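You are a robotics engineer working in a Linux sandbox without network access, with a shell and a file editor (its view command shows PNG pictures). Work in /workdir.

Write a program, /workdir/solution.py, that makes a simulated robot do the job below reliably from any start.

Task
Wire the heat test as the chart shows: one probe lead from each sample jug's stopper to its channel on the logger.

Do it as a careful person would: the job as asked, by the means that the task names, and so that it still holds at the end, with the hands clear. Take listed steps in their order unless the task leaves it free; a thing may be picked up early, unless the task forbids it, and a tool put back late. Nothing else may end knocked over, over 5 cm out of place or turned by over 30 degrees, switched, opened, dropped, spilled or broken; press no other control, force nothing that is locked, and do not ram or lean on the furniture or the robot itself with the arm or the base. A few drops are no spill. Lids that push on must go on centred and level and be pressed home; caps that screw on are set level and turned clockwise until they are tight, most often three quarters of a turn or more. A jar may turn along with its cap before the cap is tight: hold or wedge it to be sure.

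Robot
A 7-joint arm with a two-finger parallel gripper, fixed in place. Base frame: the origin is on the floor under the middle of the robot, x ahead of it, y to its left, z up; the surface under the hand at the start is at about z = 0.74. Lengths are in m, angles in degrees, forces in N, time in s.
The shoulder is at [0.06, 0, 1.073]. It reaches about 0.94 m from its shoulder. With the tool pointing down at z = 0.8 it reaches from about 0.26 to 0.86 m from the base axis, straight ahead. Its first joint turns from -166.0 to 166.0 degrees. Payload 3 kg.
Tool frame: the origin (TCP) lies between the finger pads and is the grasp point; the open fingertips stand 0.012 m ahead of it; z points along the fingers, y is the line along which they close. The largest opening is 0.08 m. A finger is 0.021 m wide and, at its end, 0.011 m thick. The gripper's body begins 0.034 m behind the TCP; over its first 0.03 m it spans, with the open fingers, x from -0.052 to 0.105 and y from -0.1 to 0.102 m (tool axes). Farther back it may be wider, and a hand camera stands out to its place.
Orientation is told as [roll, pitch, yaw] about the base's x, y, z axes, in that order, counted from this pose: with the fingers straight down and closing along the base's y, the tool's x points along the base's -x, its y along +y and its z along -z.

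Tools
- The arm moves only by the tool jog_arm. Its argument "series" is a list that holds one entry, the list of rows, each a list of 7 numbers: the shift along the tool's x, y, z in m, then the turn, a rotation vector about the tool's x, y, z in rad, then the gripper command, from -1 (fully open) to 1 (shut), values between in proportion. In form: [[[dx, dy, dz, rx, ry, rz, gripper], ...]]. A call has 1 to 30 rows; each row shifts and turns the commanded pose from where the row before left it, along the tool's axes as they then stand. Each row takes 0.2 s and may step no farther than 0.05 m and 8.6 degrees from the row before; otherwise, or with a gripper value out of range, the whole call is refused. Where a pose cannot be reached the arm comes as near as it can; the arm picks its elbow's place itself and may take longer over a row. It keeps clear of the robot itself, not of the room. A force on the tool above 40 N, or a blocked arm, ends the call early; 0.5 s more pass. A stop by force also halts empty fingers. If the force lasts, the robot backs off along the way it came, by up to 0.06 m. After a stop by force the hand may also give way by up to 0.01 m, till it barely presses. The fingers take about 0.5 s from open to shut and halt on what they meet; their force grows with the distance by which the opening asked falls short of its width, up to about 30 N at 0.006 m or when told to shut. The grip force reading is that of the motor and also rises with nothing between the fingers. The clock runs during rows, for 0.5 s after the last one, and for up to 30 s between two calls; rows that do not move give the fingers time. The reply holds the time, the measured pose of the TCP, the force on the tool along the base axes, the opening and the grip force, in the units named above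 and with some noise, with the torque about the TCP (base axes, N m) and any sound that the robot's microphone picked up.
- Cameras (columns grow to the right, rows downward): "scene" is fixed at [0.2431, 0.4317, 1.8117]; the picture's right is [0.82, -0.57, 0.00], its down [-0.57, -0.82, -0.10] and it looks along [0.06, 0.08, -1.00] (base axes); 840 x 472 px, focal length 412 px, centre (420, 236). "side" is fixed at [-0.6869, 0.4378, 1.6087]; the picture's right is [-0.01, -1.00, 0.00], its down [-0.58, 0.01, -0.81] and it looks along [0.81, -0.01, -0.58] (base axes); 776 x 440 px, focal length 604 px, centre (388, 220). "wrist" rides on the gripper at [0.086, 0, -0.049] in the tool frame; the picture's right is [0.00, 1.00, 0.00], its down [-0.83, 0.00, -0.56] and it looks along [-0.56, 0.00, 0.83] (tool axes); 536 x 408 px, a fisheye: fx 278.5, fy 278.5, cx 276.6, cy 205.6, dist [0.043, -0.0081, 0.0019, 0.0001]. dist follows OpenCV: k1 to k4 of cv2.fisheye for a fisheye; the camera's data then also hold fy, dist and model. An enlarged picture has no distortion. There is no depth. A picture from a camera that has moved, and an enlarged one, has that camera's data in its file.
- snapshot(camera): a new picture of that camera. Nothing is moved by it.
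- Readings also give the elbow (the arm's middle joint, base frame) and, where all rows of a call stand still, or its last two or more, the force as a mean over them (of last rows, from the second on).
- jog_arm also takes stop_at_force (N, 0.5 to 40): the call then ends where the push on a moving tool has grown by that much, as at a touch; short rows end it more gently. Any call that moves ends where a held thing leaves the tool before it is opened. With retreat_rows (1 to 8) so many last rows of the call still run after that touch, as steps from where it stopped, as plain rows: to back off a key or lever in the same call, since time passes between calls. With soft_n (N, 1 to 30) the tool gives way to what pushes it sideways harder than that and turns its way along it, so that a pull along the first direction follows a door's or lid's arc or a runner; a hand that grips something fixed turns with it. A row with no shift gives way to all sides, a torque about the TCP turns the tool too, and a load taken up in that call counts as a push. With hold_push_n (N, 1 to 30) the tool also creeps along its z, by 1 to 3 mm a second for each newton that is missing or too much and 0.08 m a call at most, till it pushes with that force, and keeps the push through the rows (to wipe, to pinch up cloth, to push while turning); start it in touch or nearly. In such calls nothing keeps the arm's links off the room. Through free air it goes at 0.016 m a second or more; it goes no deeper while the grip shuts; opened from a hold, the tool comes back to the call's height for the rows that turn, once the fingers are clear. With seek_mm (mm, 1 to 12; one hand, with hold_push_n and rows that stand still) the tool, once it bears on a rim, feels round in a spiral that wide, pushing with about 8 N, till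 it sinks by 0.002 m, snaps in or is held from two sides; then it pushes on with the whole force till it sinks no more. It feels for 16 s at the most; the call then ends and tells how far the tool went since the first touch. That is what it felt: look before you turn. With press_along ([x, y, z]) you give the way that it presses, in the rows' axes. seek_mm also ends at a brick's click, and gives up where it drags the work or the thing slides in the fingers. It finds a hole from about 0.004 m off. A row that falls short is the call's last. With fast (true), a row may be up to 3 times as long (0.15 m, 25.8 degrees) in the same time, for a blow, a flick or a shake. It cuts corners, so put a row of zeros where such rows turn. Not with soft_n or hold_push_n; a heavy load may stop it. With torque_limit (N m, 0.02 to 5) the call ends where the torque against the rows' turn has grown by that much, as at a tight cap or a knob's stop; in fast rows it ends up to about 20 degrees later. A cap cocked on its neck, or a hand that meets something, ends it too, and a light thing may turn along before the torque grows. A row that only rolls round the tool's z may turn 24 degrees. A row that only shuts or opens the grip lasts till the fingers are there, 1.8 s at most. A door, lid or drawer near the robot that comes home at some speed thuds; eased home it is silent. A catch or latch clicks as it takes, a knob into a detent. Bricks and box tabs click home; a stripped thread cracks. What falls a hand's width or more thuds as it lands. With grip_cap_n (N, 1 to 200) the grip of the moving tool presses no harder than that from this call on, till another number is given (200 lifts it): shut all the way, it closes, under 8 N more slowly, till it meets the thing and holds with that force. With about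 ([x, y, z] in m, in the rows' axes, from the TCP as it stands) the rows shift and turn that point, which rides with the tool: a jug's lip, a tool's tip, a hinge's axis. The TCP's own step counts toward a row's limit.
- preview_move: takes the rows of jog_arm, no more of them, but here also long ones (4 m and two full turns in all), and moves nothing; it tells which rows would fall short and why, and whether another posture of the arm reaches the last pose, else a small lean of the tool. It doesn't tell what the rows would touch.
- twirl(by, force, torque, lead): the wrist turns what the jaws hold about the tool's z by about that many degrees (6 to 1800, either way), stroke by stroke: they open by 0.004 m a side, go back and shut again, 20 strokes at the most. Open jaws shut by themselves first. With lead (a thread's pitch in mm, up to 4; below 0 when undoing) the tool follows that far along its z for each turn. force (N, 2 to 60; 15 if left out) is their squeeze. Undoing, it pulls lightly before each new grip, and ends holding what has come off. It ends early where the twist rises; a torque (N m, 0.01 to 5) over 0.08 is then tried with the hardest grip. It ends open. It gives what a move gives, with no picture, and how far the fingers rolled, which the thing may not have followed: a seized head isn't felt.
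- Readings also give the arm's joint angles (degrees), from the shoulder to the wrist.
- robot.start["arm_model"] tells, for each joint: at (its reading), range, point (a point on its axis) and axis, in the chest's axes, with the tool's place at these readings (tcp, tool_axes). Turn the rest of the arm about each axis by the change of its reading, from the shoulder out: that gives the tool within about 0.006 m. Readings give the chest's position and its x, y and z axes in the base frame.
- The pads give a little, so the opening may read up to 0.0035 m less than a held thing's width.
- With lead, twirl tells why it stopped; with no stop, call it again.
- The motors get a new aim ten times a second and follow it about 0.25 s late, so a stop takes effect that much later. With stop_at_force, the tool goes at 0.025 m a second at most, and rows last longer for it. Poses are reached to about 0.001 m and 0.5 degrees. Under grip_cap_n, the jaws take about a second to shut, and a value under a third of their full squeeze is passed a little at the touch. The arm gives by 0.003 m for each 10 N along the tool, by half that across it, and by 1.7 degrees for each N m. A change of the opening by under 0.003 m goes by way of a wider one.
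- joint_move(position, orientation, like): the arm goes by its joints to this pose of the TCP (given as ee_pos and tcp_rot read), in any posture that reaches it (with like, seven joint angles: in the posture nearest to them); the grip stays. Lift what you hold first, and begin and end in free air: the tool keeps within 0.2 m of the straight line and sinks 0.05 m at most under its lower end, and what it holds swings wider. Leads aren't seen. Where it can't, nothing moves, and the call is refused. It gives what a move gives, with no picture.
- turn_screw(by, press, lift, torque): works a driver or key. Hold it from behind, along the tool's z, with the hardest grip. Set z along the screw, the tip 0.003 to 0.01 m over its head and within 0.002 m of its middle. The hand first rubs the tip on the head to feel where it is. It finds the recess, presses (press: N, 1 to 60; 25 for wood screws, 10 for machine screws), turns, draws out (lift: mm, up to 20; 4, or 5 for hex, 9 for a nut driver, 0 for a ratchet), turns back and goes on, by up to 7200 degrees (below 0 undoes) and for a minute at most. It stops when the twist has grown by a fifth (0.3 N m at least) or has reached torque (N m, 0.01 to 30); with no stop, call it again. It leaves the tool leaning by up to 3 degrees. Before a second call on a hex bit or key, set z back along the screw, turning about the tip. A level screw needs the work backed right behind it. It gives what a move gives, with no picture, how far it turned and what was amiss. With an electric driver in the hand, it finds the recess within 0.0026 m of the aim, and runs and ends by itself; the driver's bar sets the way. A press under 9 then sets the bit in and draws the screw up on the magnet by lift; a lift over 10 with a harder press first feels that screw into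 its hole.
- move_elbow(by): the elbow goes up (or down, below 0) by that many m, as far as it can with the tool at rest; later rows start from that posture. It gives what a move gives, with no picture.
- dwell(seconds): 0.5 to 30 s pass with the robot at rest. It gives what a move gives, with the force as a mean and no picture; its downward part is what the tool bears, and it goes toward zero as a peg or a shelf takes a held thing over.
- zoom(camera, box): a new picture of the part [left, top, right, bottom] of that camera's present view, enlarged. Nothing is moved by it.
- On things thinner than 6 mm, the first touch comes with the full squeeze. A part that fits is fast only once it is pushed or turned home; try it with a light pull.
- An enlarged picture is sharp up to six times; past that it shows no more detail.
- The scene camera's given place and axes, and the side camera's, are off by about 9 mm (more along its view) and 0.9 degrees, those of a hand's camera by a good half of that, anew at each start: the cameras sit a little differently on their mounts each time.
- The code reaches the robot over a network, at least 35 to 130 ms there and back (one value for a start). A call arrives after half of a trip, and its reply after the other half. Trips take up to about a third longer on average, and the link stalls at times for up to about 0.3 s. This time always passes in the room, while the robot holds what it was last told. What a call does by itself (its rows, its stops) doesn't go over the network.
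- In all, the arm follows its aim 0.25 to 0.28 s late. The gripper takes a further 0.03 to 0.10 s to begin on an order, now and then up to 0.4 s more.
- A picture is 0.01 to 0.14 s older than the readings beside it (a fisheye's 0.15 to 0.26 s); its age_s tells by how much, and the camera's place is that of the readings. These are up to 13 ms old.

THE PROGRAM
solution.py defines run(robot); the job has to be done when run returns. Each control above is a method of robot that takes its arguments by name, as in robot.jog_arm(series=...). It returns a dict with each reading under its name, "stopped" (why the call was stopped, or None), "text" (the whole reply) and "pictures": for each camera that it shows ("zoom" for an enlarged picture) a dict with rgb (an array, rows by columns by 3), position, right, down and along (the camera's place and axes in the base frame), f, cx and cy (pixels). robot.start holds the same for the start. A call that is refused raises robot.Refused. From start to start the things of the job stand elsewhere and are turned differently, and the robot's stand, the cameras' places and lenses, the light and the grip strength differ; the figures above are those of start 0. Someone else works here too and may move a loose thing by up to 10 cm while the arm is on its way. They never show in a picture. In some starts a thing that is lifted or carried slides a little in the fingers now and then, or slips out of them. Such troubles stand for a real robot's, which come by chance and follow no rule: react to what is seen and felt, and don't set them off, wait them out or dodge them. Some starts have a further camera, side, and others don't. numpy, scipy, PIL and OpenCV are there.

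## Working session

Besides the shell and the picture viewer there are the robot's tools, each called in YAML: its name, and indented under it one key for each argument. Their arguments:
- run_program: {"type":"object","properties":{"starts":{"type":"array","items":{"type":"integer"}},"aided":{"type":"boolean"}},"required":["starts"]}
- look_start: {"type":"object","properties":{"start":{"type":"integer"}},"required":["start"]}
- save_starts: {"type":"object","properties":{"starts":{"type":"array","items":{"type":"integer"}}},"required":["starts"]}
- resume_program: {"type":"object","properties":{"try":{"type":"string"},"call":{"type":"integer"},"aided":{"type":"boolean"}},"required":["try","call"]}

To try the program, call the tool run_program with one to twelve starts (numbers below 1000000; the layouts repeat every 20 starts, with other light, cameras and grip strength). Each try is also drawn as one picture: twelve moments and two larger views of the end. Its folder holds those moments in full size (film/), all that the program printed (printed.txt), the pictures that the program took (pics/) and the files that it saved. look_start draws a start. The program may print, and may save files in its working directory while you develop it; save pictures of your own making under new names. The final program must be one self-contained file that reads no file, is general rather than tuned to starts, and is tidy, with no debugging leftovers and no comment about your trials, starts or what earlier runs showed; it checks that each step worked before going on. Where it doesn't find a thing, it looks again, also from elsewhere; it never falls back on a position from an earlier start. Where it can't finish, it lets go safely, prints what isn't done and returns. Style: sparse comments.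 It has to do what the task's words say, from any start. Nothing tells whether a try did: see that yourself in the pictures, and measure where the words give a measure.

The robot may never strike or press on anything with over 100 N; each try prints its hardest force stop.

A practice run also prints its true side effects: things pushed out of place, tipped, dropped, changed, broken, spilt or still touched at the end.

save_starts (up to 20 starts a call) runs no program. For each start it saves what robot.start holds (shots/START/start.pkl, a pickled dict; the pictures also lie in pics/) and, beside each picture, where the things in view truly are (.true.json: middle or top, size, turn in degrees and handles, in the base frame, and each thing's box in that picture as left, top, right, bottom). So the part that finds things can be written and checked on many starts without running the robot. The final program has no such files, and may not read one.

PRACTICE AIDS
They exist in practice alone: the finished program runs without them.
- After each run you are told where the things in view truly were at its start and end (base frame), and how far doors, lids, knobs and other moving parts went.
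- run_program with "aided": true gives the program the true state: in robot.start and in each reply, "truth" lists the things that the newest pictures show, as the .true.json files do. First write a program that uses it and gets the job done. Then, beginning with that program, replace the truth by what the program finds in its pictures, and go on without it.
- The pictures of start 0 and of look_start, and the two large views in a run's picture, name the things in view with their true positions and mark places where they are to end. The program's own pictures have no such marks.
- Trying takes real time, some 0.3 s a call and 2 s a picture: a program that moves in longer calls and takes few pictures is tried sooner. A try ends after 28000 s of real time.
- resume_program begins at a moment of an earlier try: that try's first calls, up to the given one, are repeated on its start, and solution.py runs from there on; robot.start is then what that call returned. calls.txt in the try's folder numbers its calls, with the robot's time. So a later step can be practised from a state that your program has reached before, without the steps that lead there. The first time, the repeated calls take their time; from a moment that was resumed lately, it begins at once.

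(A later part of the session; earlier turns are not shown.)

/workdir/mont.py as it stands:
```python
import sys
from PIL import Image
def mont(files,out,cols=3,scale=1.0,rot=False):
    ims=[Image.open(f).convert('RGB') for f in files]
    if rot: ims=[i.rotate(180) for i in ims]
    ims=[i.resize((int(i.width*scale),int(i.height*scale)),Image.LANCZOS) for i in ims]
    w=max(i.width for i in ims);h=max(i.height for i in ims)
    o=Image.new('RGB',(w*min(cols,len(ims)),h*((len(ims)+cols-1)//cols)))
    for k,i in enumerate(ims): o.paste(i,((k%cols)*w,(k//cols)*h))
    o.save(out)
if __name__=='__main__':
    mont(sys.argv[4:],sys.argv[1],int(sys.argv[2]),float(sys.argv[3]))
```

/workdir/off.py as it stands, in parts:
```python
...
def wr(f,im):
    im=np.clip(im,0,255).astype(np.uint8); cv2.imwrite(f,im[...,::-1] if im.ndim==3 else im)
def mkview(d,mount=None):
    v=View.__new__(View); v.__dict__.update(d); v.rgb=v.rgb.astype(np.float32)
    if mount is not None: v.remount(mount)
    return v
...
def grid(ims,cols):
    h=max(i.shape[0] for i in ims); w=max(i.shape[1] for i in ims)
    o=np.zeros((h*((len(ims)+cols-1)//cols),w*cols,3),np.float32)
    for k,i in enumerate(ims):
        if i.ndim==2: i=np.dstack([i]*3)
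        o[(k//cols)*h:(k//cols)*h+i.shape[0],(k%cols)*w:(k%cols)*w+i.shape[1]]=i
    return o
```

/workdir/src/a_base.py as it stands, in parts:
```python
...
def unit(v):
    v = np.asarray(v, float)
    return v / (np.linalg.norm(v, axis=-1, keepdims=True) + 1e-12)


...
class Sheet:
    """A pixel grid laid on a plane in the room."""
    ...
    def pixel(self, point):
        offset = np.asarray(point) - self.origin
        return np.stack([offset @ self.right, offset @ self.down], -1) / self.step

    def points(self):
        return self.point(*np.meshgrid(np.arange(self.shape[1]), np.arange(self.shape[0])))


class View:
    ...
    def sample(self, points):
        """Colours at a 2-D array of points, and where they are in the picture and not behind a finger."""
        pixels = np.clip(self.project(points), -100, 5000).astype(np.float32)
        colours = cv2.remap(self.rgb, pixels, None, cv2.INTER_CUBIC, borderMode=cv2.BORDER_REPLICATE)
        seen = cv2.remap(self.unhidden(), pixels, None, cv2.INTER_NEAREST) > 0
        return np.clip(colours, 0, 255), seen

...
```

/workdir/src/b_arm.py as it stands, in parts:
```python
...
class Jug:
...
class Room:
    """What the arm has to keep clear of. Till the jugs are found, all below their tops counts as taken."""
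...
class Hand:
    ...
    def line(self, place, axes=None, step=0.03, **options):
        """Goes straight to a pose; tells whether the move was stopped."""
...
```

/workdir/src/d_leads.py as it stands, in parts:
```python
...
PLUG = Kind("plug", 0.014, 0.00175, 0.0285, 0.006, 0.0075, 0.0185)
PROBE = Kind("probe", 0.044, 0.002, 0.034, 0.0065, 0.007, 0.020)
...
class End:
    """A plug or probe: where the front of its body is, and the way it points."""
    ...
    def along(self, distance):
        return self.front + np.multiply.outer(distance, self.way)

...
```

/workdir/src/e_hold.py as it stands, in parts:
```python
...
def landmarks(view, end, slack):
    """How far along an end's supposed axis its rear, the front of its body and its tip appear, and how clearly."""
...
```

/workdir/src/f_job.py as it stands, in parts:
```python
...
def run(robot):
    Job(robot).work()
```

```bash
cd /workdir; cat > lg.sh <<'E'
tr '\n' '~' < runs/$1/log.txt | sed -E 's/~    \[([0-9]+) [a-z_]+\]/ [\1]/g; s/~   /; /g; s/ +/ /g; s/\[ /[/g' | tr '~' '\n'
E
sh lg.sh 015_start0; echo; sh lg.sh 015_start7; echo; sh lg.sh 015_start3
```

```text
 [0 find_logger] [1] [2] [3] [4] [5] [6] [7] [8] [9] [10] [11] [12] [13]
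# 56.4 plug 4 [0.09 -0.075 0.006] 67 True 0.0 [14]; refit 0.52 [-2.5 -0. 0. ]; pinch True skew 45 open 0.046 dirt 0.31; closed 0.0109 height 17.1 off [-0.5 0.2 1.1] [15]; marks plug [-32.96 4.15 17.82] [1.03 0.7 0.35] [16]; marks plug [-36.83 0.07 12.44] [0.97 0.5 0.22]; peck 0 0 False 3.4 [-0.5, -2.1, 0.5]; push 15 True 13.7 [0.3, -0.6, -0.7] [-0.01, 0.07, 0.03] [17] [18]
# 119.7 plug 1 [-0.186 -0.063 0.006] -66 True 0.0 [19]; refit 0.6 [-1. -1.9 0. ]; pinch True skew 40 open 0.042 dirt 0.0; closed 0.0104 height 19.3 off [-0.2 1. 3.3]; laid at [-0.134 -0.075 0.006] -30 [20] [21]
# 165.4 plug 1 [-0.132 -0.065 0.006] -45 True 0.0 [22]; refit 0.56 [-1.6 -2.1 0. ]; pinch True skew 15 open 0.028 dirt 0.0; closed 0.0106 height 17.0 off [0.6 0.6 1. ] [23]; marks plug [-39.64 -1.15 12.43] [0.92 0.83 0.49] [24]; marks plug [-37.89 0.69 14.6 ] [0.94 0.69 0.35]; peck 0 0 True 0.3 [-0.1, -0.4, 0.2]; peck 1 0 True -0.4 [-0.9, -1.3, 0.0]; peck -1 0 False 3.4 [-2.4, -2.7, -2.5]; push 15 False 8.6 [-0.7, -0.5, -3.4] [0.0, 0.03, 0.03]; push 20 False 8.7 [-1.9, -2.3, -2.9] [-0.01, -0.01, 0.0] [25] [26]
# 247.3 plug 2 [-0.098 -0.167 0.006] -85 True 0.0 [27]; refit 0.56 [-0.3 1.3 0. ]; pinch True skew 15 open 0.028 dirt 0.14; closed 0.0099 height 17.8 off [-0.5 0.1 1.8] [28]; marks plug [-36.72 -0.75 14.2 ] [1.01 0.94 0.62] [29]; marks plug [-34.7 1.99 15.51] [0.82 0.32 0.59]; peck 0 0 True 0.4 [-0.2, -1.0, -0.6]; peck 1 0 False 3.3 [-1.1, -3.3, 0.0]; push 15 True 13.2 [-1.1, -2.7, 2.8] [0.01, -0.03, -0.06] [30] [31]
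# 312.4 plug 3 [0.05 -0.202 0.006] 88 True 0.0 [32]; refit 0.62 [0.7 0.2 0. ]; pinch True skew 0 open 0.023 dirt 0.0; closed 0.0107 height 17.0 off [-0.1 0.1 1. ] [33]; marks plug [-36.31 0.38 14.85] [1. 0.94 0.75] [34]; marks plug [-37.01 -0.08 13.9 ] [0.86 0.55 0.5 ]; peck 0 0 False 2.9 [-1.3, -2.5, -3.5]; push 15 True 13.7 [-0.4, -0.2, -0.1] [-0.02, 0.02, -0.02] [35] [36]
# 380.1 probe 2 [-0.09 -0.218 0.006] -84 True 0.0 [37]; refit 0.89 [-0.3 -0. 0. ]; pinch True skew 0 open 0.024 dirt 0.0; closed 0.012 height 16.9 off [-0.5 -0.5 0.9] [38]; marks probe [-34.63 -0.24 44.59] [0.89 0.92 0.65] [39]; hole [0.6 0.3 0. ] [40]; marks probe [-33.07 0.21 47.45] [0.65 0.5 0.71]; peck 0 0 True -2.2 [0.0, 0.3, 1.2]; peck 1 0 False 4.7 [0.8, 0.4, -0.4]; push 15 True 42.1 [-1.6, -5.7, 14.9] [0.09, -0.15, -0.05] [41] [42]
# 453.9 probe 3 [0.039 -0.257 0.006] 96 True 0.0 [43]; refit 0.9 [0.1 0.1 0. ]; pinch True skew 5 open 0.026 dirt 0.0; closed 0.0116 height 17.4 off [0.1 0.3 1.4] [44]; marks probe [-34.03 0.69 44.87] [0.9 0.96 0.34] [45]; hole [-0.8 0.1 0. ] [46]; marks probe [-34.3 -0.24 49.26] [0.7 0.8 0.62]; peck 0 0 False 5.5 [-0.2, -0.1, -0.7]; push 15 True 43.3 [-0.6, -1.2, 0.1] [0.02, -0.02, -0.03] [47] [48]
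# 519.3 probe 4 [0.065 -0.101 0.006] 99 False 0.01 [49]; refit 0.9 [-2.7 1.9 0. ]; pinch False skew 135 open 0.047 dirt 0.01; closed 0.0 height 28.0 off [0.9 2.3 6.8]
!! the fingers missed the probe; recover 0.0 [0.0606 -0.1002 0.028 ] [50] [51]
# 547.9 probe 4 [0.063 -0.103 0.006] 120 False 0.0 [52]; refit 0.89 [-3.4 0.9 0. ]; pinch False skew 180 open 0.024 dirt 0.0; closed 0.0117 height 23.8 off [-0.4 0.4 2.6]; laid at [0.058 -0.115 0.006] 90 [53] [54]
# 582.5 probe 4 [0.056 -0.112 0.006] 109 False 0.0 [55]; refit 0.9 [-2.8 1.4 0. ]; pinch False skew 180 open 0.024 dirt 0.0; closed 0.0001 height 31.8 off [-1.1 0.1 10.6]
!! the fingers missed the probe; recover 0.0001 [0.0521 -0.1135 0.0318] [56] [57]
# 609.5 probe 4 [0.056 -0.112 0.006] 109 False 0.0 [58]; refit 0.9 [-2.6 1.2 0. ]; pinch False skew 180 open 0.024 dirt 0.0; closed 0.0 height 30.4 off [-0.5 0.6 9.2]
!! the fingers missed the probe; recover 0.0 [0.0524 -0.1129 0.0304] [59] [60]
# 642.6 probe 1 [-0.165 -0.07 0.006] -12 False 0.1 [61]; refit 0.83 [-1. -1.5 0. ]; pinch True skew 10 open 0.027 dirt 0.0; closed 0.0119 height 17.0 off [0.2 0.2 1. ] [62]; marks probe [-34.43 -0.05 50.15] [0.86 0.96 0.55] [63]; hole [-0.6 0.5 0. ] [64]; marks probe [-33.21 0.62 49.47] [0.65 0.93 0.6 ]; peck 0 0 True -1.5 [0.0, 0.8, 0.4]; peck 1 0 True -1.6 [-0.3, 0.2, 1.1]; peck -1 0 True -0.5 [0.2, -0.1, 0.8]; peck 2 0 True -1.7 [-0.5, 0.1, 0.5]; peck -2 0 False 4.0 [0.7, -0.9, 0.2]; push 15 False 25.5 [2.3, 1.2, 0.4] [-0.01, 0.0, -0.03]; push 20 True 43.9 [5.8, 0.6, 21.4] [0.12, -0.19, -0.03] [65] [66]
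# 748.2 probe 4 [0.056 -0.112 0.006] 110 False 0.0 [67]; refit 0.9 [-2.5 1.5 0. ]; pinch False skew 180 open 0.024 dirt 0.0; closed 0.0002 height 30.6 off [-0.9 0.3 9.4]
!! the fingers missed the probe; recover 0.0002 [0.0521 -0.1131 0.0306] [68] [69]
# 780.8 probe 4 [0.056 -0.112 0.006] 110 False 0.0 [70]; refit 0.9 [-2.7 1.8 0. ]; pinch False skew 180 open 0.024 dirt 0.0; closed 0.0002 height 30.4 off [-0.5 0.2 9.2]
!! the fingers missed the probe; recover 0.0002 [0.0523 -0.1131 0.0304] [71] [72]
# 813.0 probe 4 [0.056 -0.112 0.006] 110 True 0.09 [73]; refit 0.9 [-0.7 0.1 0. ]; pinch True skew 30 open 0.031 dirt 0.03; closed 0.0115 height 16.4 off [-0. -0.7 0.4] [74]; marks probe [-25.53 9.57 54.89] [0.93 0.94 0.33] [75]; hole [-0.1 0.5 0. ] [76]; marks probe [-35.35 -0.81 47.01] [0.6 0.97 0.71]; peck 0 0 True -2.5 [0.5, -0.6, 0.6]; peck 1 0 False 5.4 [0.5, 0.0, -0.6]; push 15 True 42.5 [-0.1, -0.3, 2.7] [0.03, -0.02, -0.01] [77] [78]; wall 1312 cpu 65

 [0 find_logger] [1] [2] [3] [4] [5] [6] [7] [8] [9] [10] [11] [12] [13]
# 56.2 plug 1 [-0.032 -0.112 0.006] -122 True 0.0 [14]; refit 0.55 [-0.2 0.4 0. ]; pinch True skew 45 open 0.046 dirt 0.28; closed 0.0106 height 17.6 off [-0.6 0.9 1.6] [15]; marks plug [-28.26 8.04 21.76] [1.09 0.5 0.18] [16]; marks plug [-36.41 0.06 14.05] [1.03 0.34 0.48]; peck 0 0 False 4.5 [-1.2, -2.6, 0.5]; push 15 True 13.3 [-1.5, -1.1, 1.3] [0.06, -0.03, -0.01] [17] [18]
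# 121.3 plug 4 [0.104 -0.077 0.006] 94 False 0.0 [19]; refit 0.53 [-1. 0.6 0. ]; pinch False skew 135 open 0.046 dirt 0.01; closed 0.0132 height 24.1 off [0.9 0.2 2.9]; laid at [0.034 -0.107 0.006] 75 [20] [21]
# 168.8 plug 4 [0.102 -0.077 0.006] 103 False 0.0 [22]; refit 0.55 [-1. -0.1 0. ]; pinch False skew 145 open 0.038 dirt 0.02; closed 0.0002 height 27.0 off [-0.2 1. 5.8]
!! the fingers missed the plug; recover 0.0002 [0.1001 -0.0774 0.027 ] [23] [24]
# 213.0 plug 4 [0.098 -0.076 0.006] 111 False 0.0 [25]; refit 0.53 [-1. -1.1 0. ]; pinch False skew 155 open 0.033 dirt 0.02; closed 0.0099 height 22.8 off [-0.6 -0.2 1.6]; laid at [0.026 -0.115 0.006] 90 [26] [27]
# 261.1 plug 4 [0.025 -0.114 0.006] 83 True 0.0 [28]; refit 0.7 [0.3 -0.4 0. ]; pinch True skew 0 open 0.023 dirt 0.0; closed 0.0107 height 20.6 off [0.3 -0.1 4.6]; laid at [0.026 -0.115 0.006] 90 [29] [30]
# 294.5 plug 4 [0.025 -0.115 0.006] 86 True 0.0 [31]; refit 0.72 [-0. -0.3 0. ]; pinch True skew 0 open 0.023 dirt 0.0; closed 0.0107 height 18.4 off [0.7 -0.6 2.4] [32]; marks plug [-36.14 1.04 14.66] [0.97 0.67 0.63] [33]; marks plug [-37.07 -0.05 13.74] [0.86 0.58 0.68]; peck 0 0 False 3.9 [-3.1, -1.5, 0.9]; push 15 True 13.6 [-1.0, 0.3, 0.3] [0.01, -0.01, -0.01] [34] [35]
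# 350.6 plug 2 [-0.197 -0.173 0.006] -85 True 0.0 [36]; refit 0.63 [-0. -0.8 0. ]; pinch True skew 0 open 0.023 dirt 0.01; closed 0.0107 height 16.9 off [-0.3 0.4 0.9] [37]; marks plug [-36.45 0.29 13.88] [0.96 0.65 0.18] [38]; marks plug [-36.95 0.02 13.96] [0.91 0.2 0.5 ]
!! the end sits badly in the fingers; recover 0.0107 [-0.02 -0.0406 0.0469]; wall 448 cpu 43

 [0 find_logger] [1] [2] [3] [4] [5] [6] [7] [8] [9] [10] [11] [12] [13]
# 57.3 plug 1 [-0.061 -0.036 0.006] -88 False 0.0 [14]; refit 0.49 [0.2 1.1 0. ]; pinch False skew 85 open 0.068 dirt 0.05; closed 0.0102 height 22.1 off [-1.5 -1.3 0.9]; laid at [-0.014 -0.05 0.006] 15 [15] [16]
# 108.1 plug 1 [-0.043 -0.025 0.006] -64 False 0.0 [17]; refit 0.54 [-0.6 0.9 0. ]; pinch False skew 65 open 0.068 dirt 0.04; closed 0.0278 height 22.0 off [0.3 0.5 0.8]; laid at [0.018 -0.058 0.006] -30 [18] [19]
# 165.0 plug 1 [0.018 -0.057 0.006] -48 True 0.0 [20]; refit 0.52 [-2.7 1.5 0. ]; pinch True skew 10 open 0.026 dirt 0.23; closed 0.0102 height 17.4 off [-0.3 0. 1.4] [21]; marks plug [-36.09 1.81 15.52] [0.93 0.92 0.53] [22]; marks plug [-37.77 0.31 13.79] [1.02 0.75 0.65]; peck 0 0 True 1.3 [-0.3, 0.0, 0.8]; peck 1 0 True 0.1 [-0.4, -1.5, 0.6]; peck -1 0 True 1.9 [-1.6, 0.2, -2.7]; peck 2 0 True 0.4 [-0.4, -0.3, 0.3]; peck -2 0 False 2.7 [-1.9, -1.5, -3.8]; push 15 False 10.1 [-1.6, -1.8, -4.3] [-0.03, 0.03, 0.01]; push 20 False 10.2 [-1.7, -1.9, -5.0] [-0.02, 0.11, 0.04] [23] [24]
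# 265.8 plug 2 [-0.092 -0.191 0.006] -97 True 0.0 [25]; refit 0.61 [0.2 0.9 0. ]; pinch True skew 25 open 0.033 dirt 0.27; closed 0.0108 height 17.7 off [-1. -0.5 1.7] [26]; marks plug [-35.25 0.78 14.87] [1.12 0.8 0.26] [27]; marks plug [-36.58 0.01 13.79] [0.96 0.34 0.4 ]; peck 0 0 False 1.2 [-3.6, -0.7, -1.7]; peck 1 0 True 1.8 [-0.1, 0.3, -0.7]; peck -1 0 True 0.0 [-0.9, -0.6, -0.1]; peck 2 0 True 0.1 [-1.4, -0.7, -0.2]; peck -2 0 True -0.1 [-0.8, -1.0, -0.3]; peck 0 1 True -0.0 [-0.7, -1.8, 0.5]; peck 0 -1 True -0.0 [-1.0, -1.1, 0.3]
!! the plug doesn't go in; recover 0.0107 [-0.0173 -0.0376 0.0477]; wall 454 cpu 32
```

View /workdir/runs/015_start0/film.png

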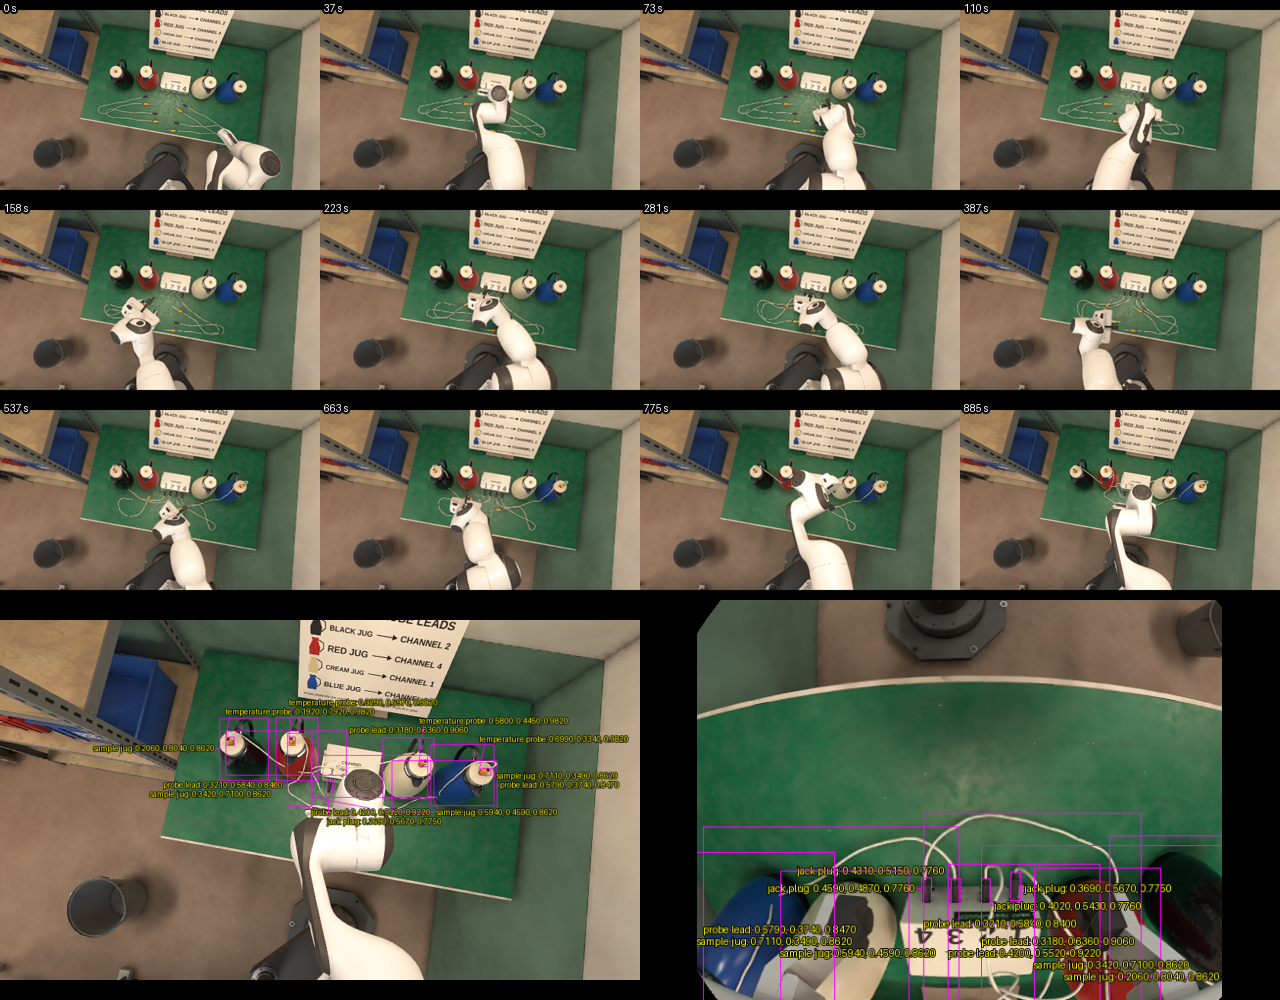

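```bash
cd /workdir/runs/015_start0/views; python /workdir/mont.py /workdir/v/a.png 5 0.56 014* 015* 016* 019* 022* 023* 024* 027* 028* 029* 038* 040* 044* 046* 062* 064* 074* 076* 049* 055*
```

```text
Traceback (most recent call last):
  File "/workdir/mont.py", line 12, in <module>
    mont(sys.argv[4:],sys.argv[1],int(sys.argv[2]),float(sys.argv[3]))
    ~~~~^^^^^^^^^^^^^^^^^^^^^^^^^^^^^^^^^^^^^^^^^^^^^^^^^^^^^^^^^^^^^^
  File "/workdir/mont.py", line 4, in mont
    ims=[Image.open(f).convert('RGB') for f in files]
         ~~~~~~~~~~^^^
PIL.UnidentifiedImageError: cannot identify image file '014_pick.pkl'
```

View /workdir/v/a.png

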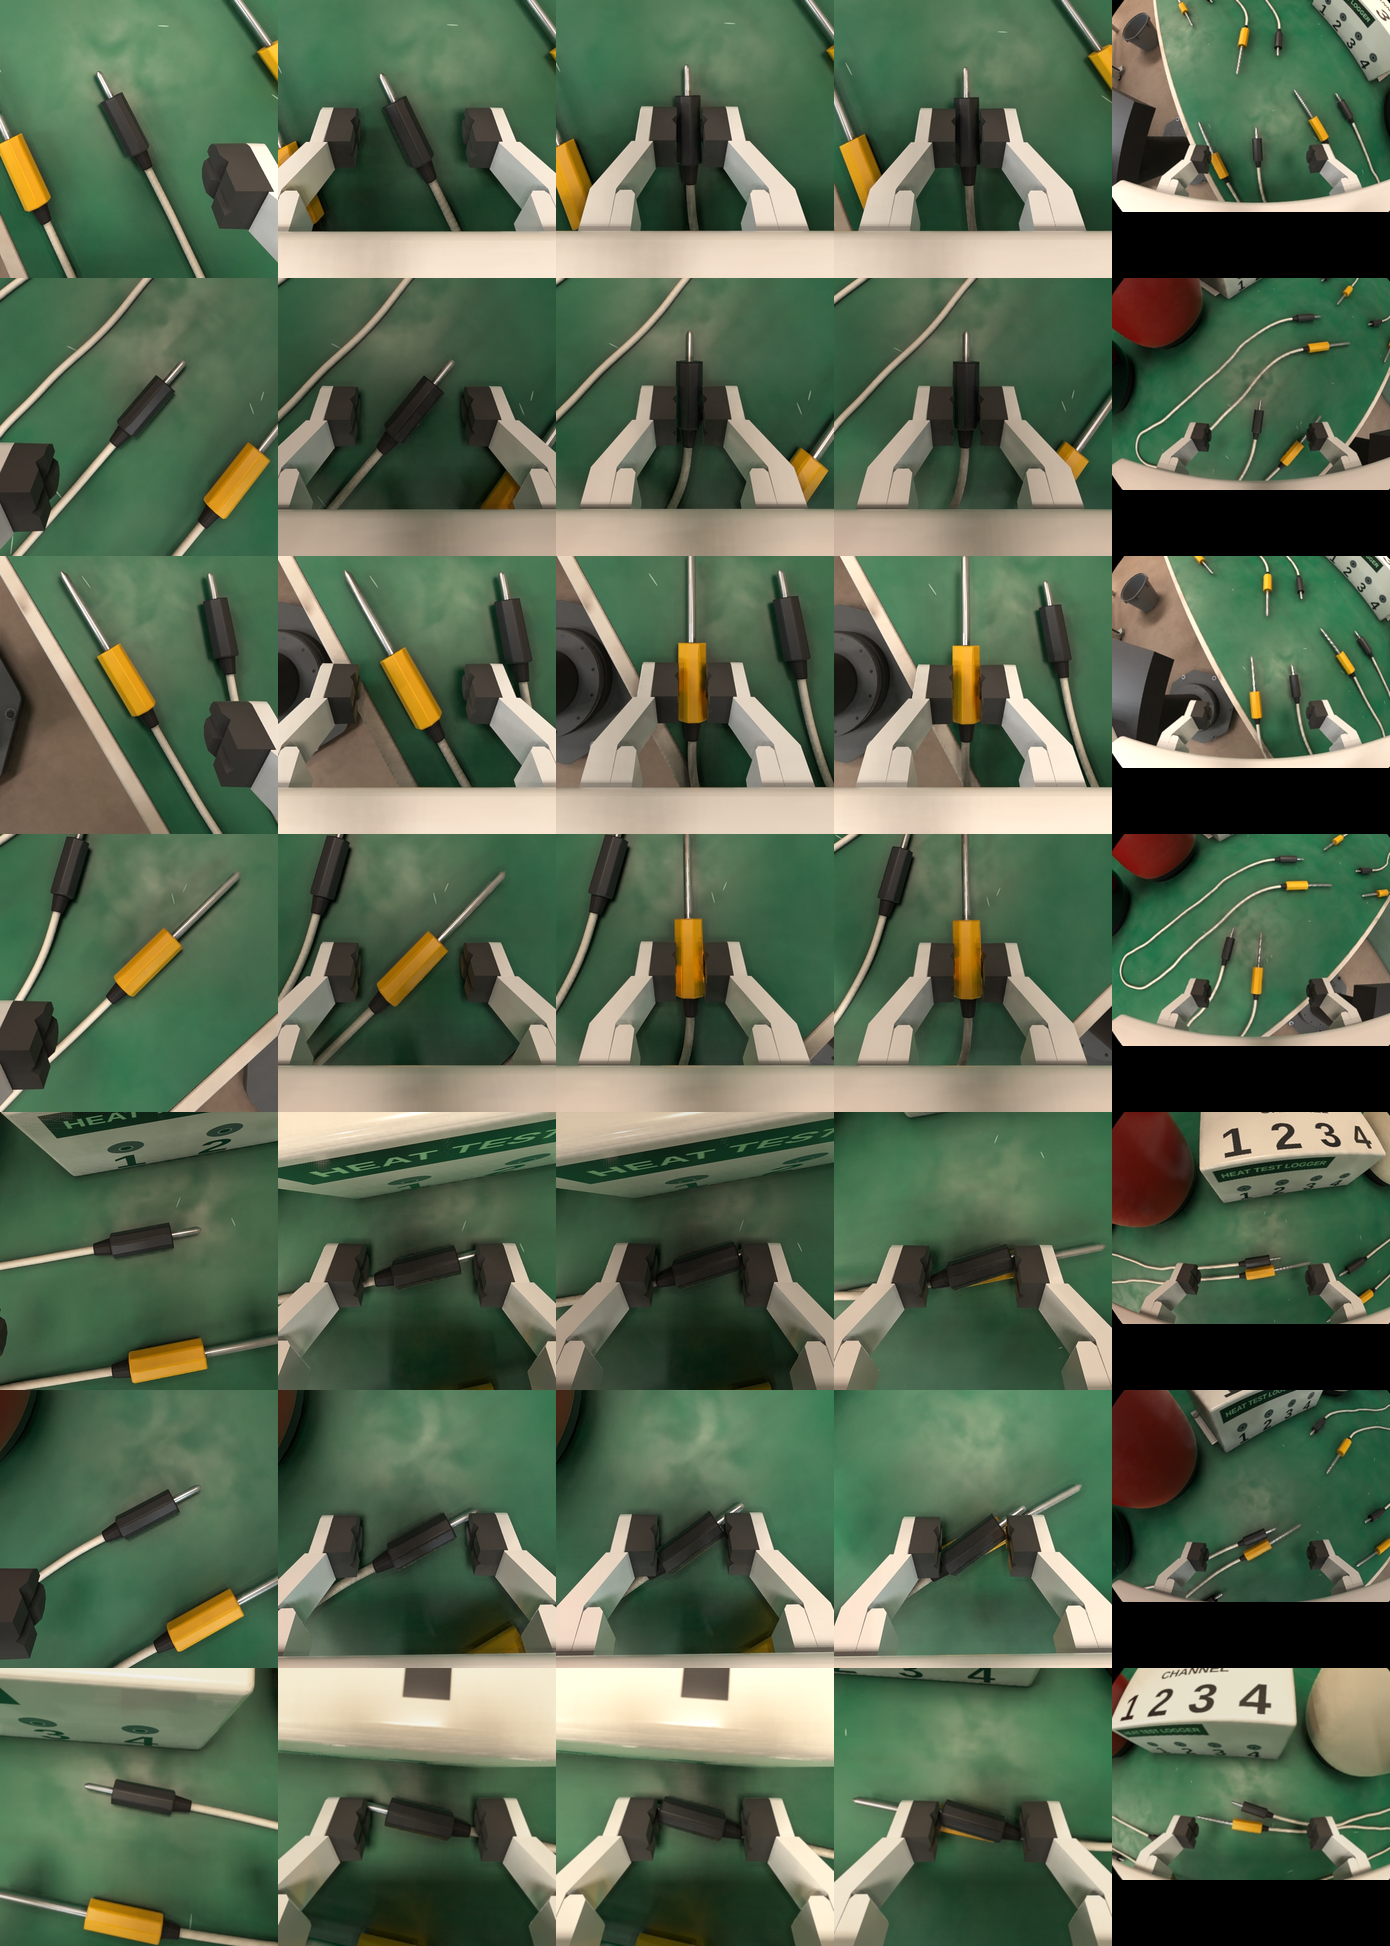

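```bash
cd /workdir; cat > sv.py <<'E'
import sys,glob,cv2,numpy as np
cols,size=int(sys.argv[1]),int(sys.argv[2]); ims=[]
for a in sys.argv[3:]:
    if '_start' in a: run=a; continue
    im=cv2.imread(glob.glob(f'/workdir/runs/{run}/views/{int(a):03d}_*.jpg')[0])
    im=cv2.resize(im,(size,int(size*im.shape[0]/im.shape[1])),interpolation=cv2.INTER_AREA if size<im.shape[1] else cv2.INTER_CUBIC)
    cv2.putText(im,run.split('start')[1]+':'+a,(3,16),0,.55,(0,255,255),2); ims.append(im)
h=max(i.shape[0] for i in ims); o=np.zeros((h*((len(ims)+cols-1)//cols),size*cols,3),np.uint8)
for k,i in enumerate(ims): o[k//cols*h:k//cols*h+i.shape[0],k%cols*size:k%cols*size+size]=i
cv2.imwrite('/workdir/v/a.png',o)
E
python sv.py 5 290 015_start0 14 15 16 19 22 23 24 27 28 29 38 40 44 46 62 64 74 76 49 55
```

```text
(no output)
```

View /workdir/v/a.png

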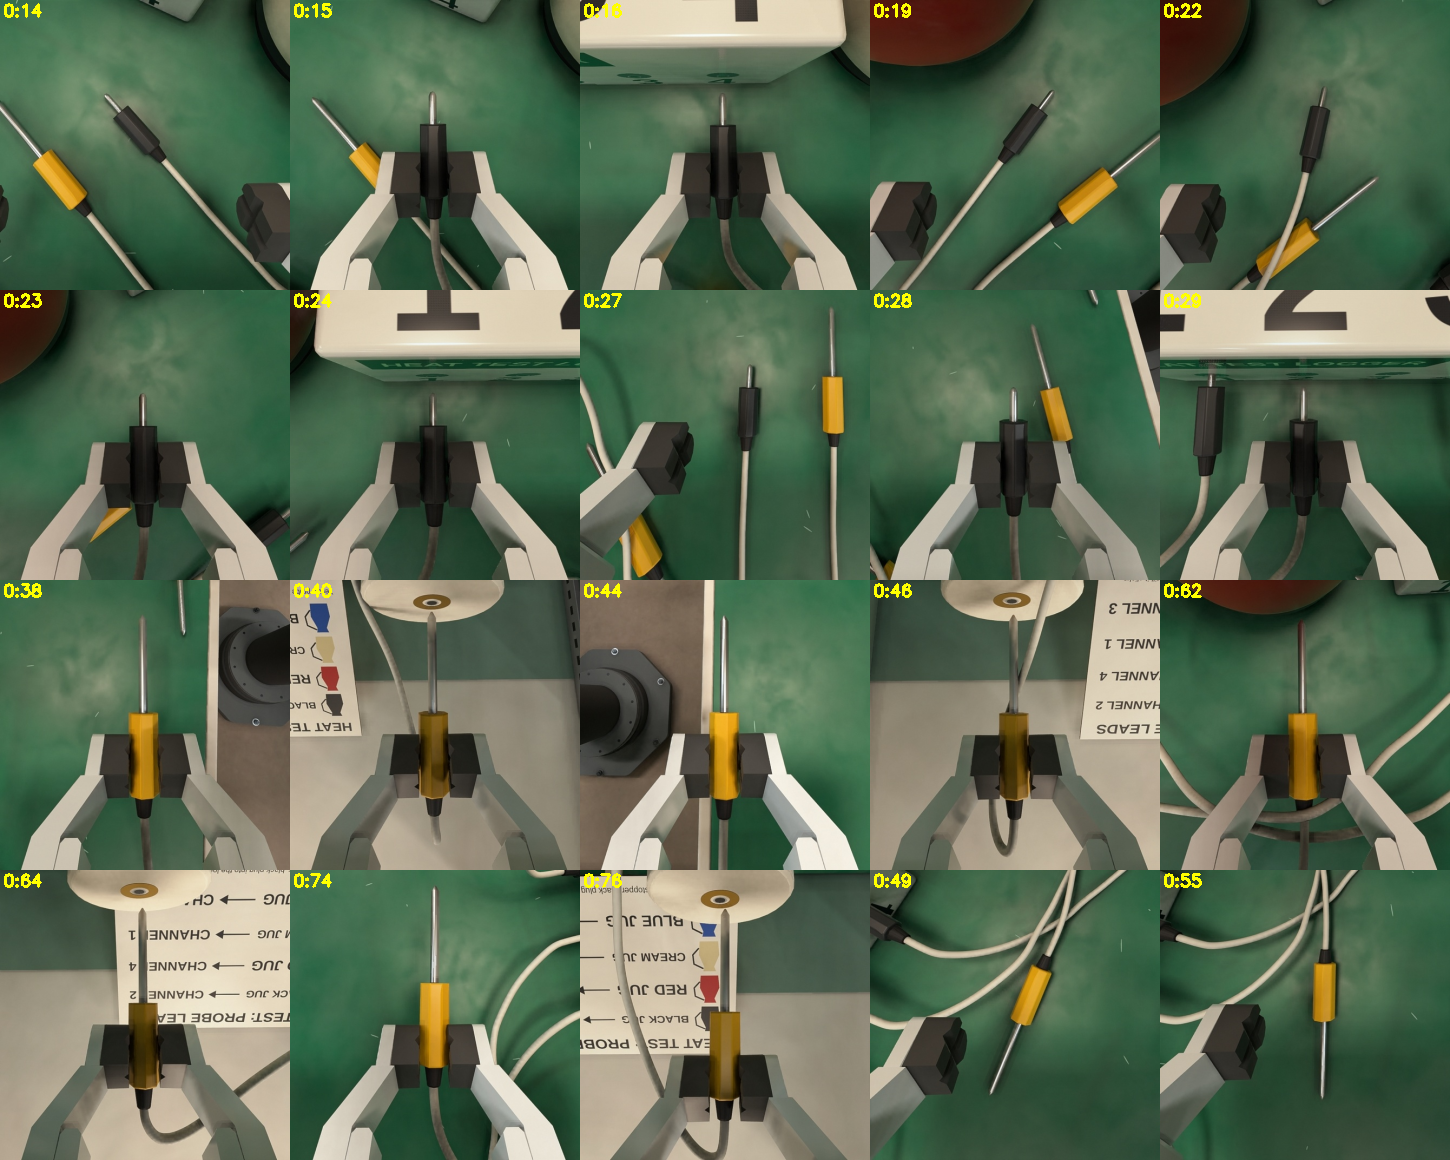

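```bash
cd /workdir; cat >> off.py <<'E'
KINDS={'plug':PLUG,'probe':PROBE}
def load(run,n):
    d=pickle.load(open(glob.glob(f'/workdir/runs/{run}/views/{n:03d}_*.pkl')[0],'rb')) if isinstance(n,int) else pickle.load(open(n,'rb'))
    t,l,b,e,J=d['room']; d['room']=Room(t,l,b,e,[Jug(*j) for j in J]); v=d['view']=mkview(d['view'])
    if d['held']:
        k,f,w=d['held']; d['held']=End(KINDS[k],v.tool[0]+v.tool[1]@f,v.tool[1]@w)
    return d
def files(run,tag): return sorted(glob.glob(f'/workdir/runs/{run}/views/*_{tag}.pkl'))
E
cat > t6.py <<'E'
from off import *
import sys
ims=[]
for run,ns in (('015_start0',[15,16,23,24,28,29,33,34,38,40,44,46,62,64,74,76]),):
  for n in ns:
    d=load(run,n); v,e=d['view'],d['held']
    sh=Sheet(e.along(0.005 if e.kind is PROBE else -0.005),unit(np.cross(e.front-v.place,e.way)),-e.way,0.018,0.1,0.0001)
    im=(255*(v.sample(sh.points())[0]/255)**0.7).astype(np.uint8).copy()
    m,c=landmarks(v,e,0.012)
    for x in m:
        r=int(sh.pixel(e.along(x))[1]); cv2.line(im,(0,r),(35,r),(255,0,255),1)
    cv2.putText(im,str(n),(3,16),0,.55,(255,255,0),2)
    ims.append(im)
wr('v/a.png',grid([i[250:900] for i in ims[:8]],8)); wr('v/b.png',grid(ims[8:],8))
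E
python t6.py
```

```text
(no output)
```

View /workdir/v/a.png

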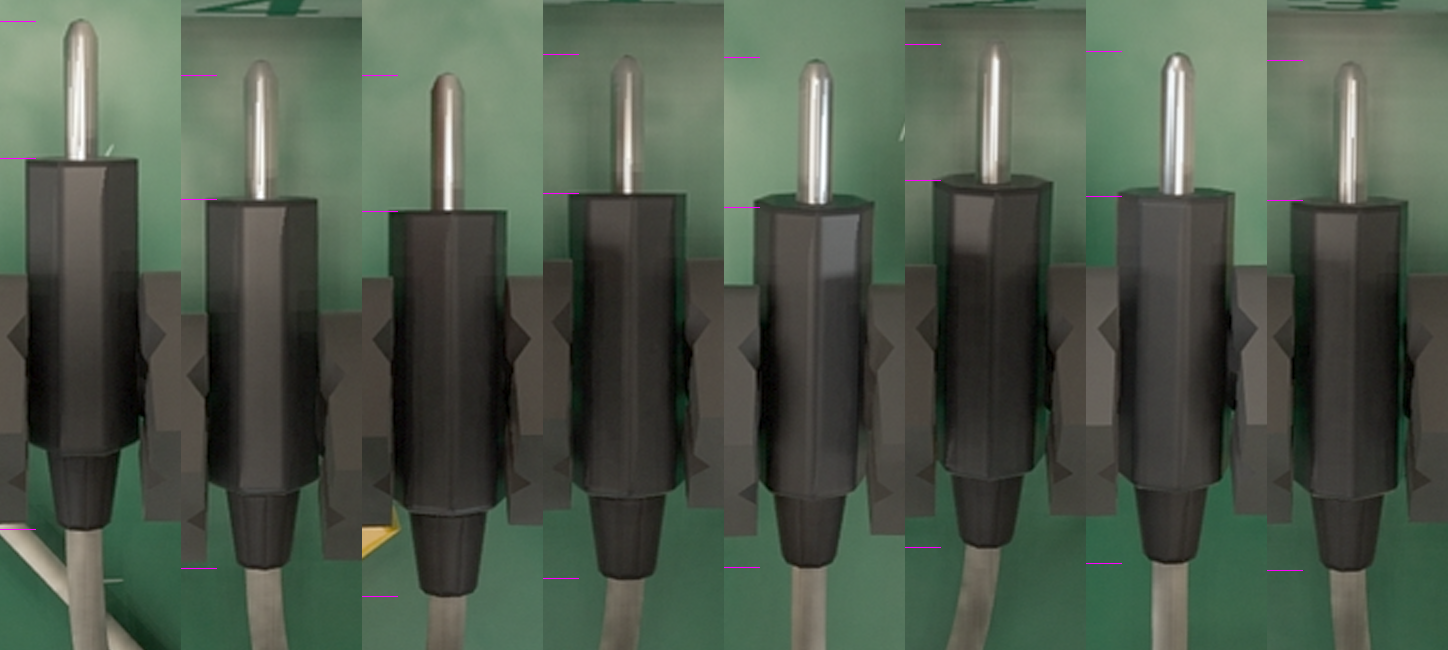

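View /workdir/v/b.png

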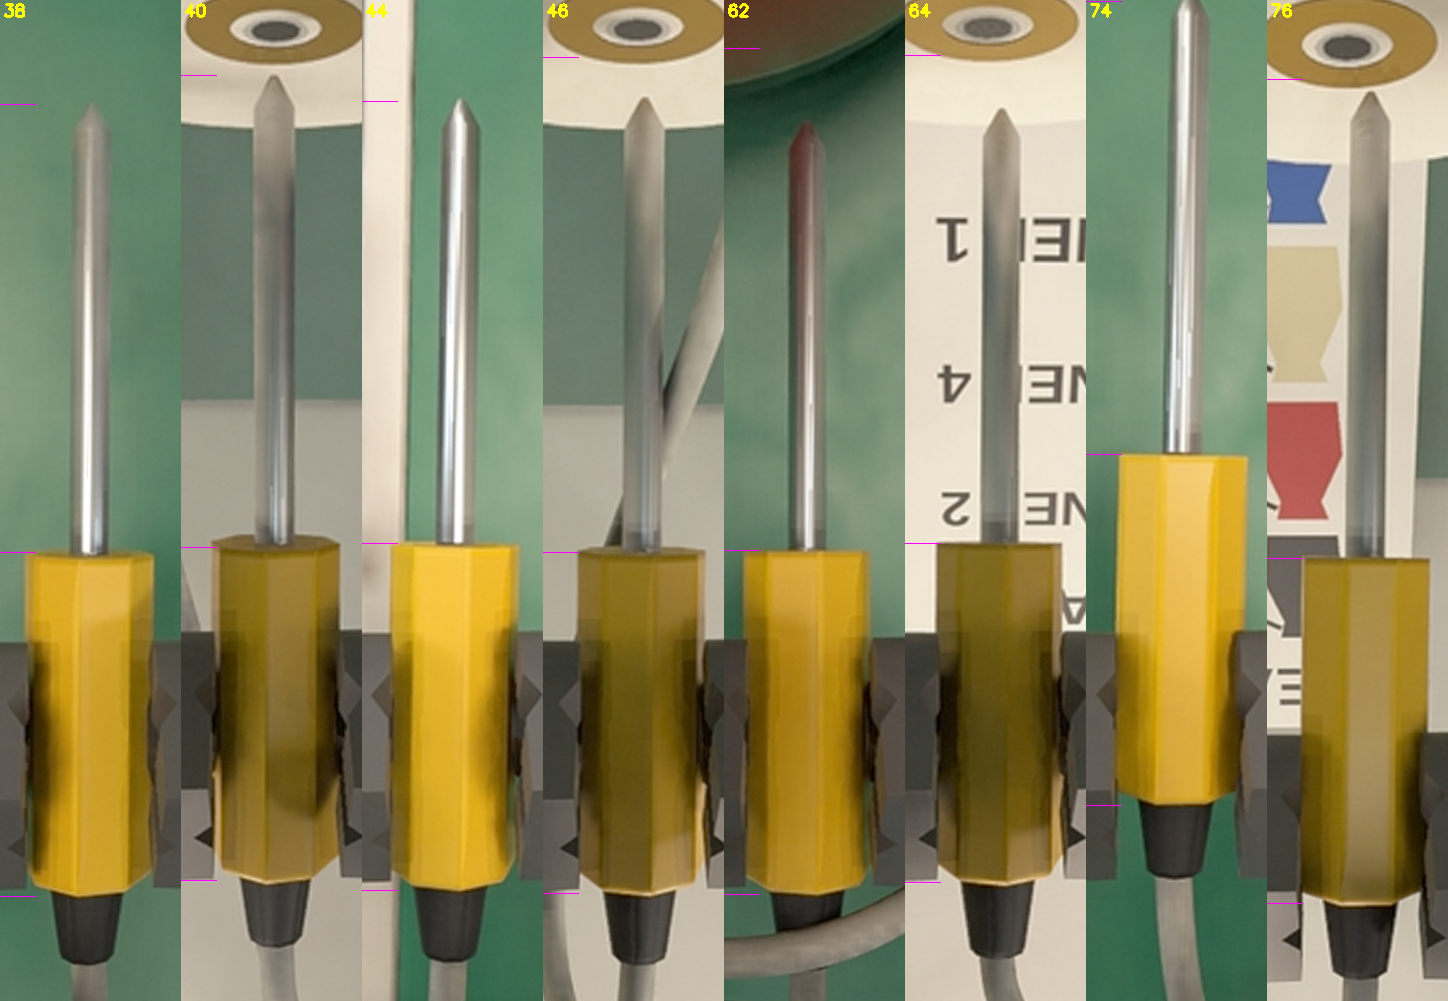

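```bash
cd /workdir; sh lg.sh 015_start2 | cut -c1-420; grep -n -v -E '^[0-9]+ [0-9.]+ s [a-z_]+$' runs/015_start[27]/calls.txt | head; ls runs/015_start2; python sv.py 5 290 015_start7 19 21 22 25 28 31 38 015_start3 14 16 17
```

```text
 [0 find_logger] [1] [2] [3] [4] [5] [6] [7] [8] [9] [10] [11] [12] [13]
# 55.4 plug 4 [0.121 -0.066 0.006] 59 True 0.0 [14]; refit 0.5 [-1. -0.1 0. ]; pinch False skew 35 open 0.038 dirt 0.54; closed 0.0095 height 27.3 off [1.9 -1.8 6.1]; laid at [0.194 -0.075 0.006] 30 [15] [16]
# 99.4 plug 4 [0.12 -0.064 0.006] 47 True 0.0 [17]; refit 0.51 [-1.1 0.1 0. ]; pinch False skew 25 open 0.033 dirt 0.56; closed 0.0103 height 22.4 off [-0.3 0.7 1.2]; laid at [0.066 -0.059 0.006] 15 [18] [19]
# 151.0 plug 4 [0.069 -0.058 0.006] 47 True 0.0 [20]; refit 0.55 [-1.1 -0.7 0. ]; pinch False skew 30 open 0.035 dirt 0.29; closed 0.0 height 27.7 off [0. 0.5 6.5]
!! the fingers missed the plug; recover 0.0 [0.0691 -0.0579 0.0277] [21] [22]
# 187.2 plug 4 [0.069 -0.057 0.006] 42 True 0.0 [23]; refit 0.56 [-0.6 -0.4 0. ]; pinch False skew 25 open 0.033 dirt 0.17; closed 0.0104 height 22.9 off [-0.7 -0.5 1.7]; laid at [0.026 -0.067 0.006] 15 [24] [25]
# 237.9 plug 4 [0.024 -0.067 0.006] 45 True 0.0 [26]; refit 0.44 [1.5 -0.4 0. ]; pinch False skew 10 open 0.026 dirt 0.33; closed 0.0105 height 21.7 off [-0. -0. 0.5]; laid at [0.018 -0.083 0.006] 45 [27] [28]
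# 283.4 plug 4 [0.018 -0.083 0.006] 53 True 0.0 [29]; refit 0.5 [1.2 -0.3 0. ]; pinch False skew 10 open 0.026 dirt 0.27; closed 0.0103 height 21.2 off [-0.1 -1. -0. ]; laid at [0.002 -0.099 0.006] 45 [30] [31]
# 327.0 plug 4 [0.001 -0.098 0.006] 59 True 0.0 [32]; refit 0.53 [0.6 -0.6 0. ]; pinch False skew 10 open 0.026 dirt 0.23; closed 0.0099 height 20.3 off [-0.3 0.9 -0.9]; laid at [0.002 -0.091 0.006] 45 [33] [34]
# 373.1 plug 4 [0.002 -0.091 0.006] 58 True 0.0 [35]; refit 0.42 [11.7 -34.5 0. ]; pinch False skew 150 open 0.035 dirt 0.13; closed 0.0101 height 22.9 off [-0.1 0.4 1.7]; laid at [0.01 -0.131 0.006] -90 [36] [37]
# 419.3 plug 4 [0.004 -0.134 0.006] 92 True 0.0 [38]; refit 0.71 [0.3 -0.6 0. ]; pinch True skew 5 open 0.025 dirt 0.0; closed 0.0105 height 18.0 off [0.1 -0.2 2. ] [39]; marks plug [-36.43 1.1 15.13] [0.96 0.91 0.55] [40]; marks plug [-37.02 0.66 14.4 ] [0.84 0.68 0.56]; peck 0 0 True 1.4 [-0.2, 0.3, 0.3]; peck 1 0 True 0.6 [-0.3, -0.5, 0.3]; peck -1 0 False 4.1 [-2.2, -2.9, -3.4]; push 15 True 14.5 [-3.0, -0.3, -2.
# 505.4 plug 1 [-0.084 -0.1 0.006] -84 True 0.0 [43]; refit 0.63 [0. 0.1 0. ]; pinch True skew 40 open 0.042 dirt 0.0; closed 0.0102 height 17.7 off [0.2 -0.2 1.7] [44]; marks plug [-29.17 7.51 21.81] [0.91 0.79 0.48] [45]; marks plug [-36.91 0.37 14.22] [0.86 0.6 0.5 ]; peck 0 0 True 1.5 [-0.1, -0.6, -2.6]; peck 1 0 False 4.4 [-1.7, -1.8, 0.3]; push 15 True 14.3 [-1.9, 0.5, 1.7] [0.04, -0.03, 0.05] [46] [47]
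# 577.6 plug 2 [-0.127 -0.21 0.006] -74 True 0.0 [48]; refit 0.69 [0.4 0.1 0. ]; pinch True skew 0 open 0.023 dirt 0.0; closed 0.0106 height 16.6 off [0.8 -0.3 0.6] [49]; marks plug [-37.46 -0.59 13.52] [0.91 0.82 0.64] [50]; marks plug [-37.81 -0.05 13.32] [0.79 0.47 0.43]; peck 0 0 False 3.7 [-3.0, -0.6, -2.4]; push 15 True 14.3 [-0.2, -0.2, -1.1] [0.02, 0.03, -0.01] [51] [52]
# 635.7 plug 3 [0.154 -0.2 0.006] 76 False 0.1 [53]; refit 0.68 [0.6 0.4 0. ]; pinch False skew 0 open 0.023 dirt 0.1; closed 0.0107 height 21.7 off [0.1 0.1 0.5]; laid at [0.098 -0.203 0.006] 90 [54] [55]
# 674.2 plug 3 [0.098 -0.204 0.006] 89 True 0.0 [56]; refit 0.75 [0.6 0.6 0. ]; pinch True skew 0 open 0.023 dirt 0.0; closed 0.0108 height 17.4 off [0.3 0.5 1.4] [57]; marks plug [-38. -0.48 13.83] [0.99 0.93 0.83] [58]; marks plug [-36.79 1.22 14.86] [0.77 0.67 0.37]; peck 0 0 False 4.3 [-1.4, -2.1, -0.1]; push 15 True 14.6 [-1.0, 0.2, -1.4] [-0.03, -0.03, 0.01] [59] [60]
# 745.1 probe 2 [-0.114 -0.25 0.006] -72 True 0.0 [61]; refit 0.88 [1. -1.5 0. ]; pinch True skew 0 open 0.024 dirt 0.0; closed 0.012 height 17.4 off [0.4 0.9 1.4] [62]; marks probe [-35.37 -0.46 43.12] [0.88 0.77 0.32] [63]; hole [0.8 -0.4 0. ] [64]; marks probe [-34.31 0.05 45.83] [0.72 0.65 0.74]; peck 0 0 False 5.8 [0.6, 1.1, -0.3]; push 15 True 43.3 [1.7, -1.6, 19.2] [0.04, -0.14, -0.01] [65] [66]
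# 800.3 probe 3 [0.143 -0.253 0.006] 84 True 0.0 [67]; refit 0.9 [0.9 1.6 0. ]; pinch True skew 0 open 0.024 dirt 0.0; closed 0.0116 height 17.3 off [0.5 0.5 1.3] [68]; marks probe [-35.08 0.08 45.22] [0.86 0.89 0.67] [69]; hole [-0.5 1.2 0. ] [70]; marks probe [-34.09 0.36 46.24] [0.6 0.67 0.86]; peck 0 0 False 4.5 [-0.2, 0.0, -0.1]; push 15 True 43.0 [-0.3, 0.7, 0.7] [0.05, -0.04, 0.01] [71] [72]
# 861.5 probe 1 [-0.077 -0.151 0.006] -83 True 0.0 [73]; refit 0.9 [-0.4 -0.8 0. ]; pinch True skew 5 open 0.026 dirt 0.08; closed 0.0119 height 17.4 off [0.3 -0.3 1.4] [74]; marks probe [-34.11 0.91 45.44] [0.84 0.81 0.41] [75]; hole [-0.5 0.8 0. ] [76]; marks probe [-35.1 -1.06 45.61] [0.61 0.84 0.77]; peck 0 0 False 4.3 [2.3, 1.7, -0.3]; push 15 True 42.9 [0.8, 0.2, 0.9] [0.06, -0.01, 0.02] [77] [78]
# 932.8 probe 4 [0.097 -0.112 0.006] 58 False 0.1 [79]; refit 0.89 [0.5 0.6 0. ]; pinch False skew 5 open 0.026 dirt 0.1; closed 0.0117 height 20.5 off [0.2 0.3 -0.7]; laid at [0.098 -0.155 0.006] 60 [80] [81]
# 973.0 probe 4 [0.099 -0.156 0.006] 65 True 0.0 [82]; refit 0.9 [0.8 1.3 0. ]; pinch True skew 0 open 0.024 dirt 0.0; closed 0.0117 height 16.4 off [0.1 -0.1 0.4] [83]; marks probe [-35.18 -0.19 44.54] [0.87 0.91 0.71] [84]; hole [-0.1 0. 0. ] [85]; marks probe [-33.53 0.5 46.61] [0.7 0.77 0.86]; peck 0 0 False 3.6 [0.7, 2.4, 0.2]; push 15 True 43.0 [0.5, 1.3, 0.7] [0.05, -0.03, 0.04] [86] [87]; wall 1287 cpu 93
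calls.txt
film
film.png
log.txt
pics
printed.txt
solution.py
views
```

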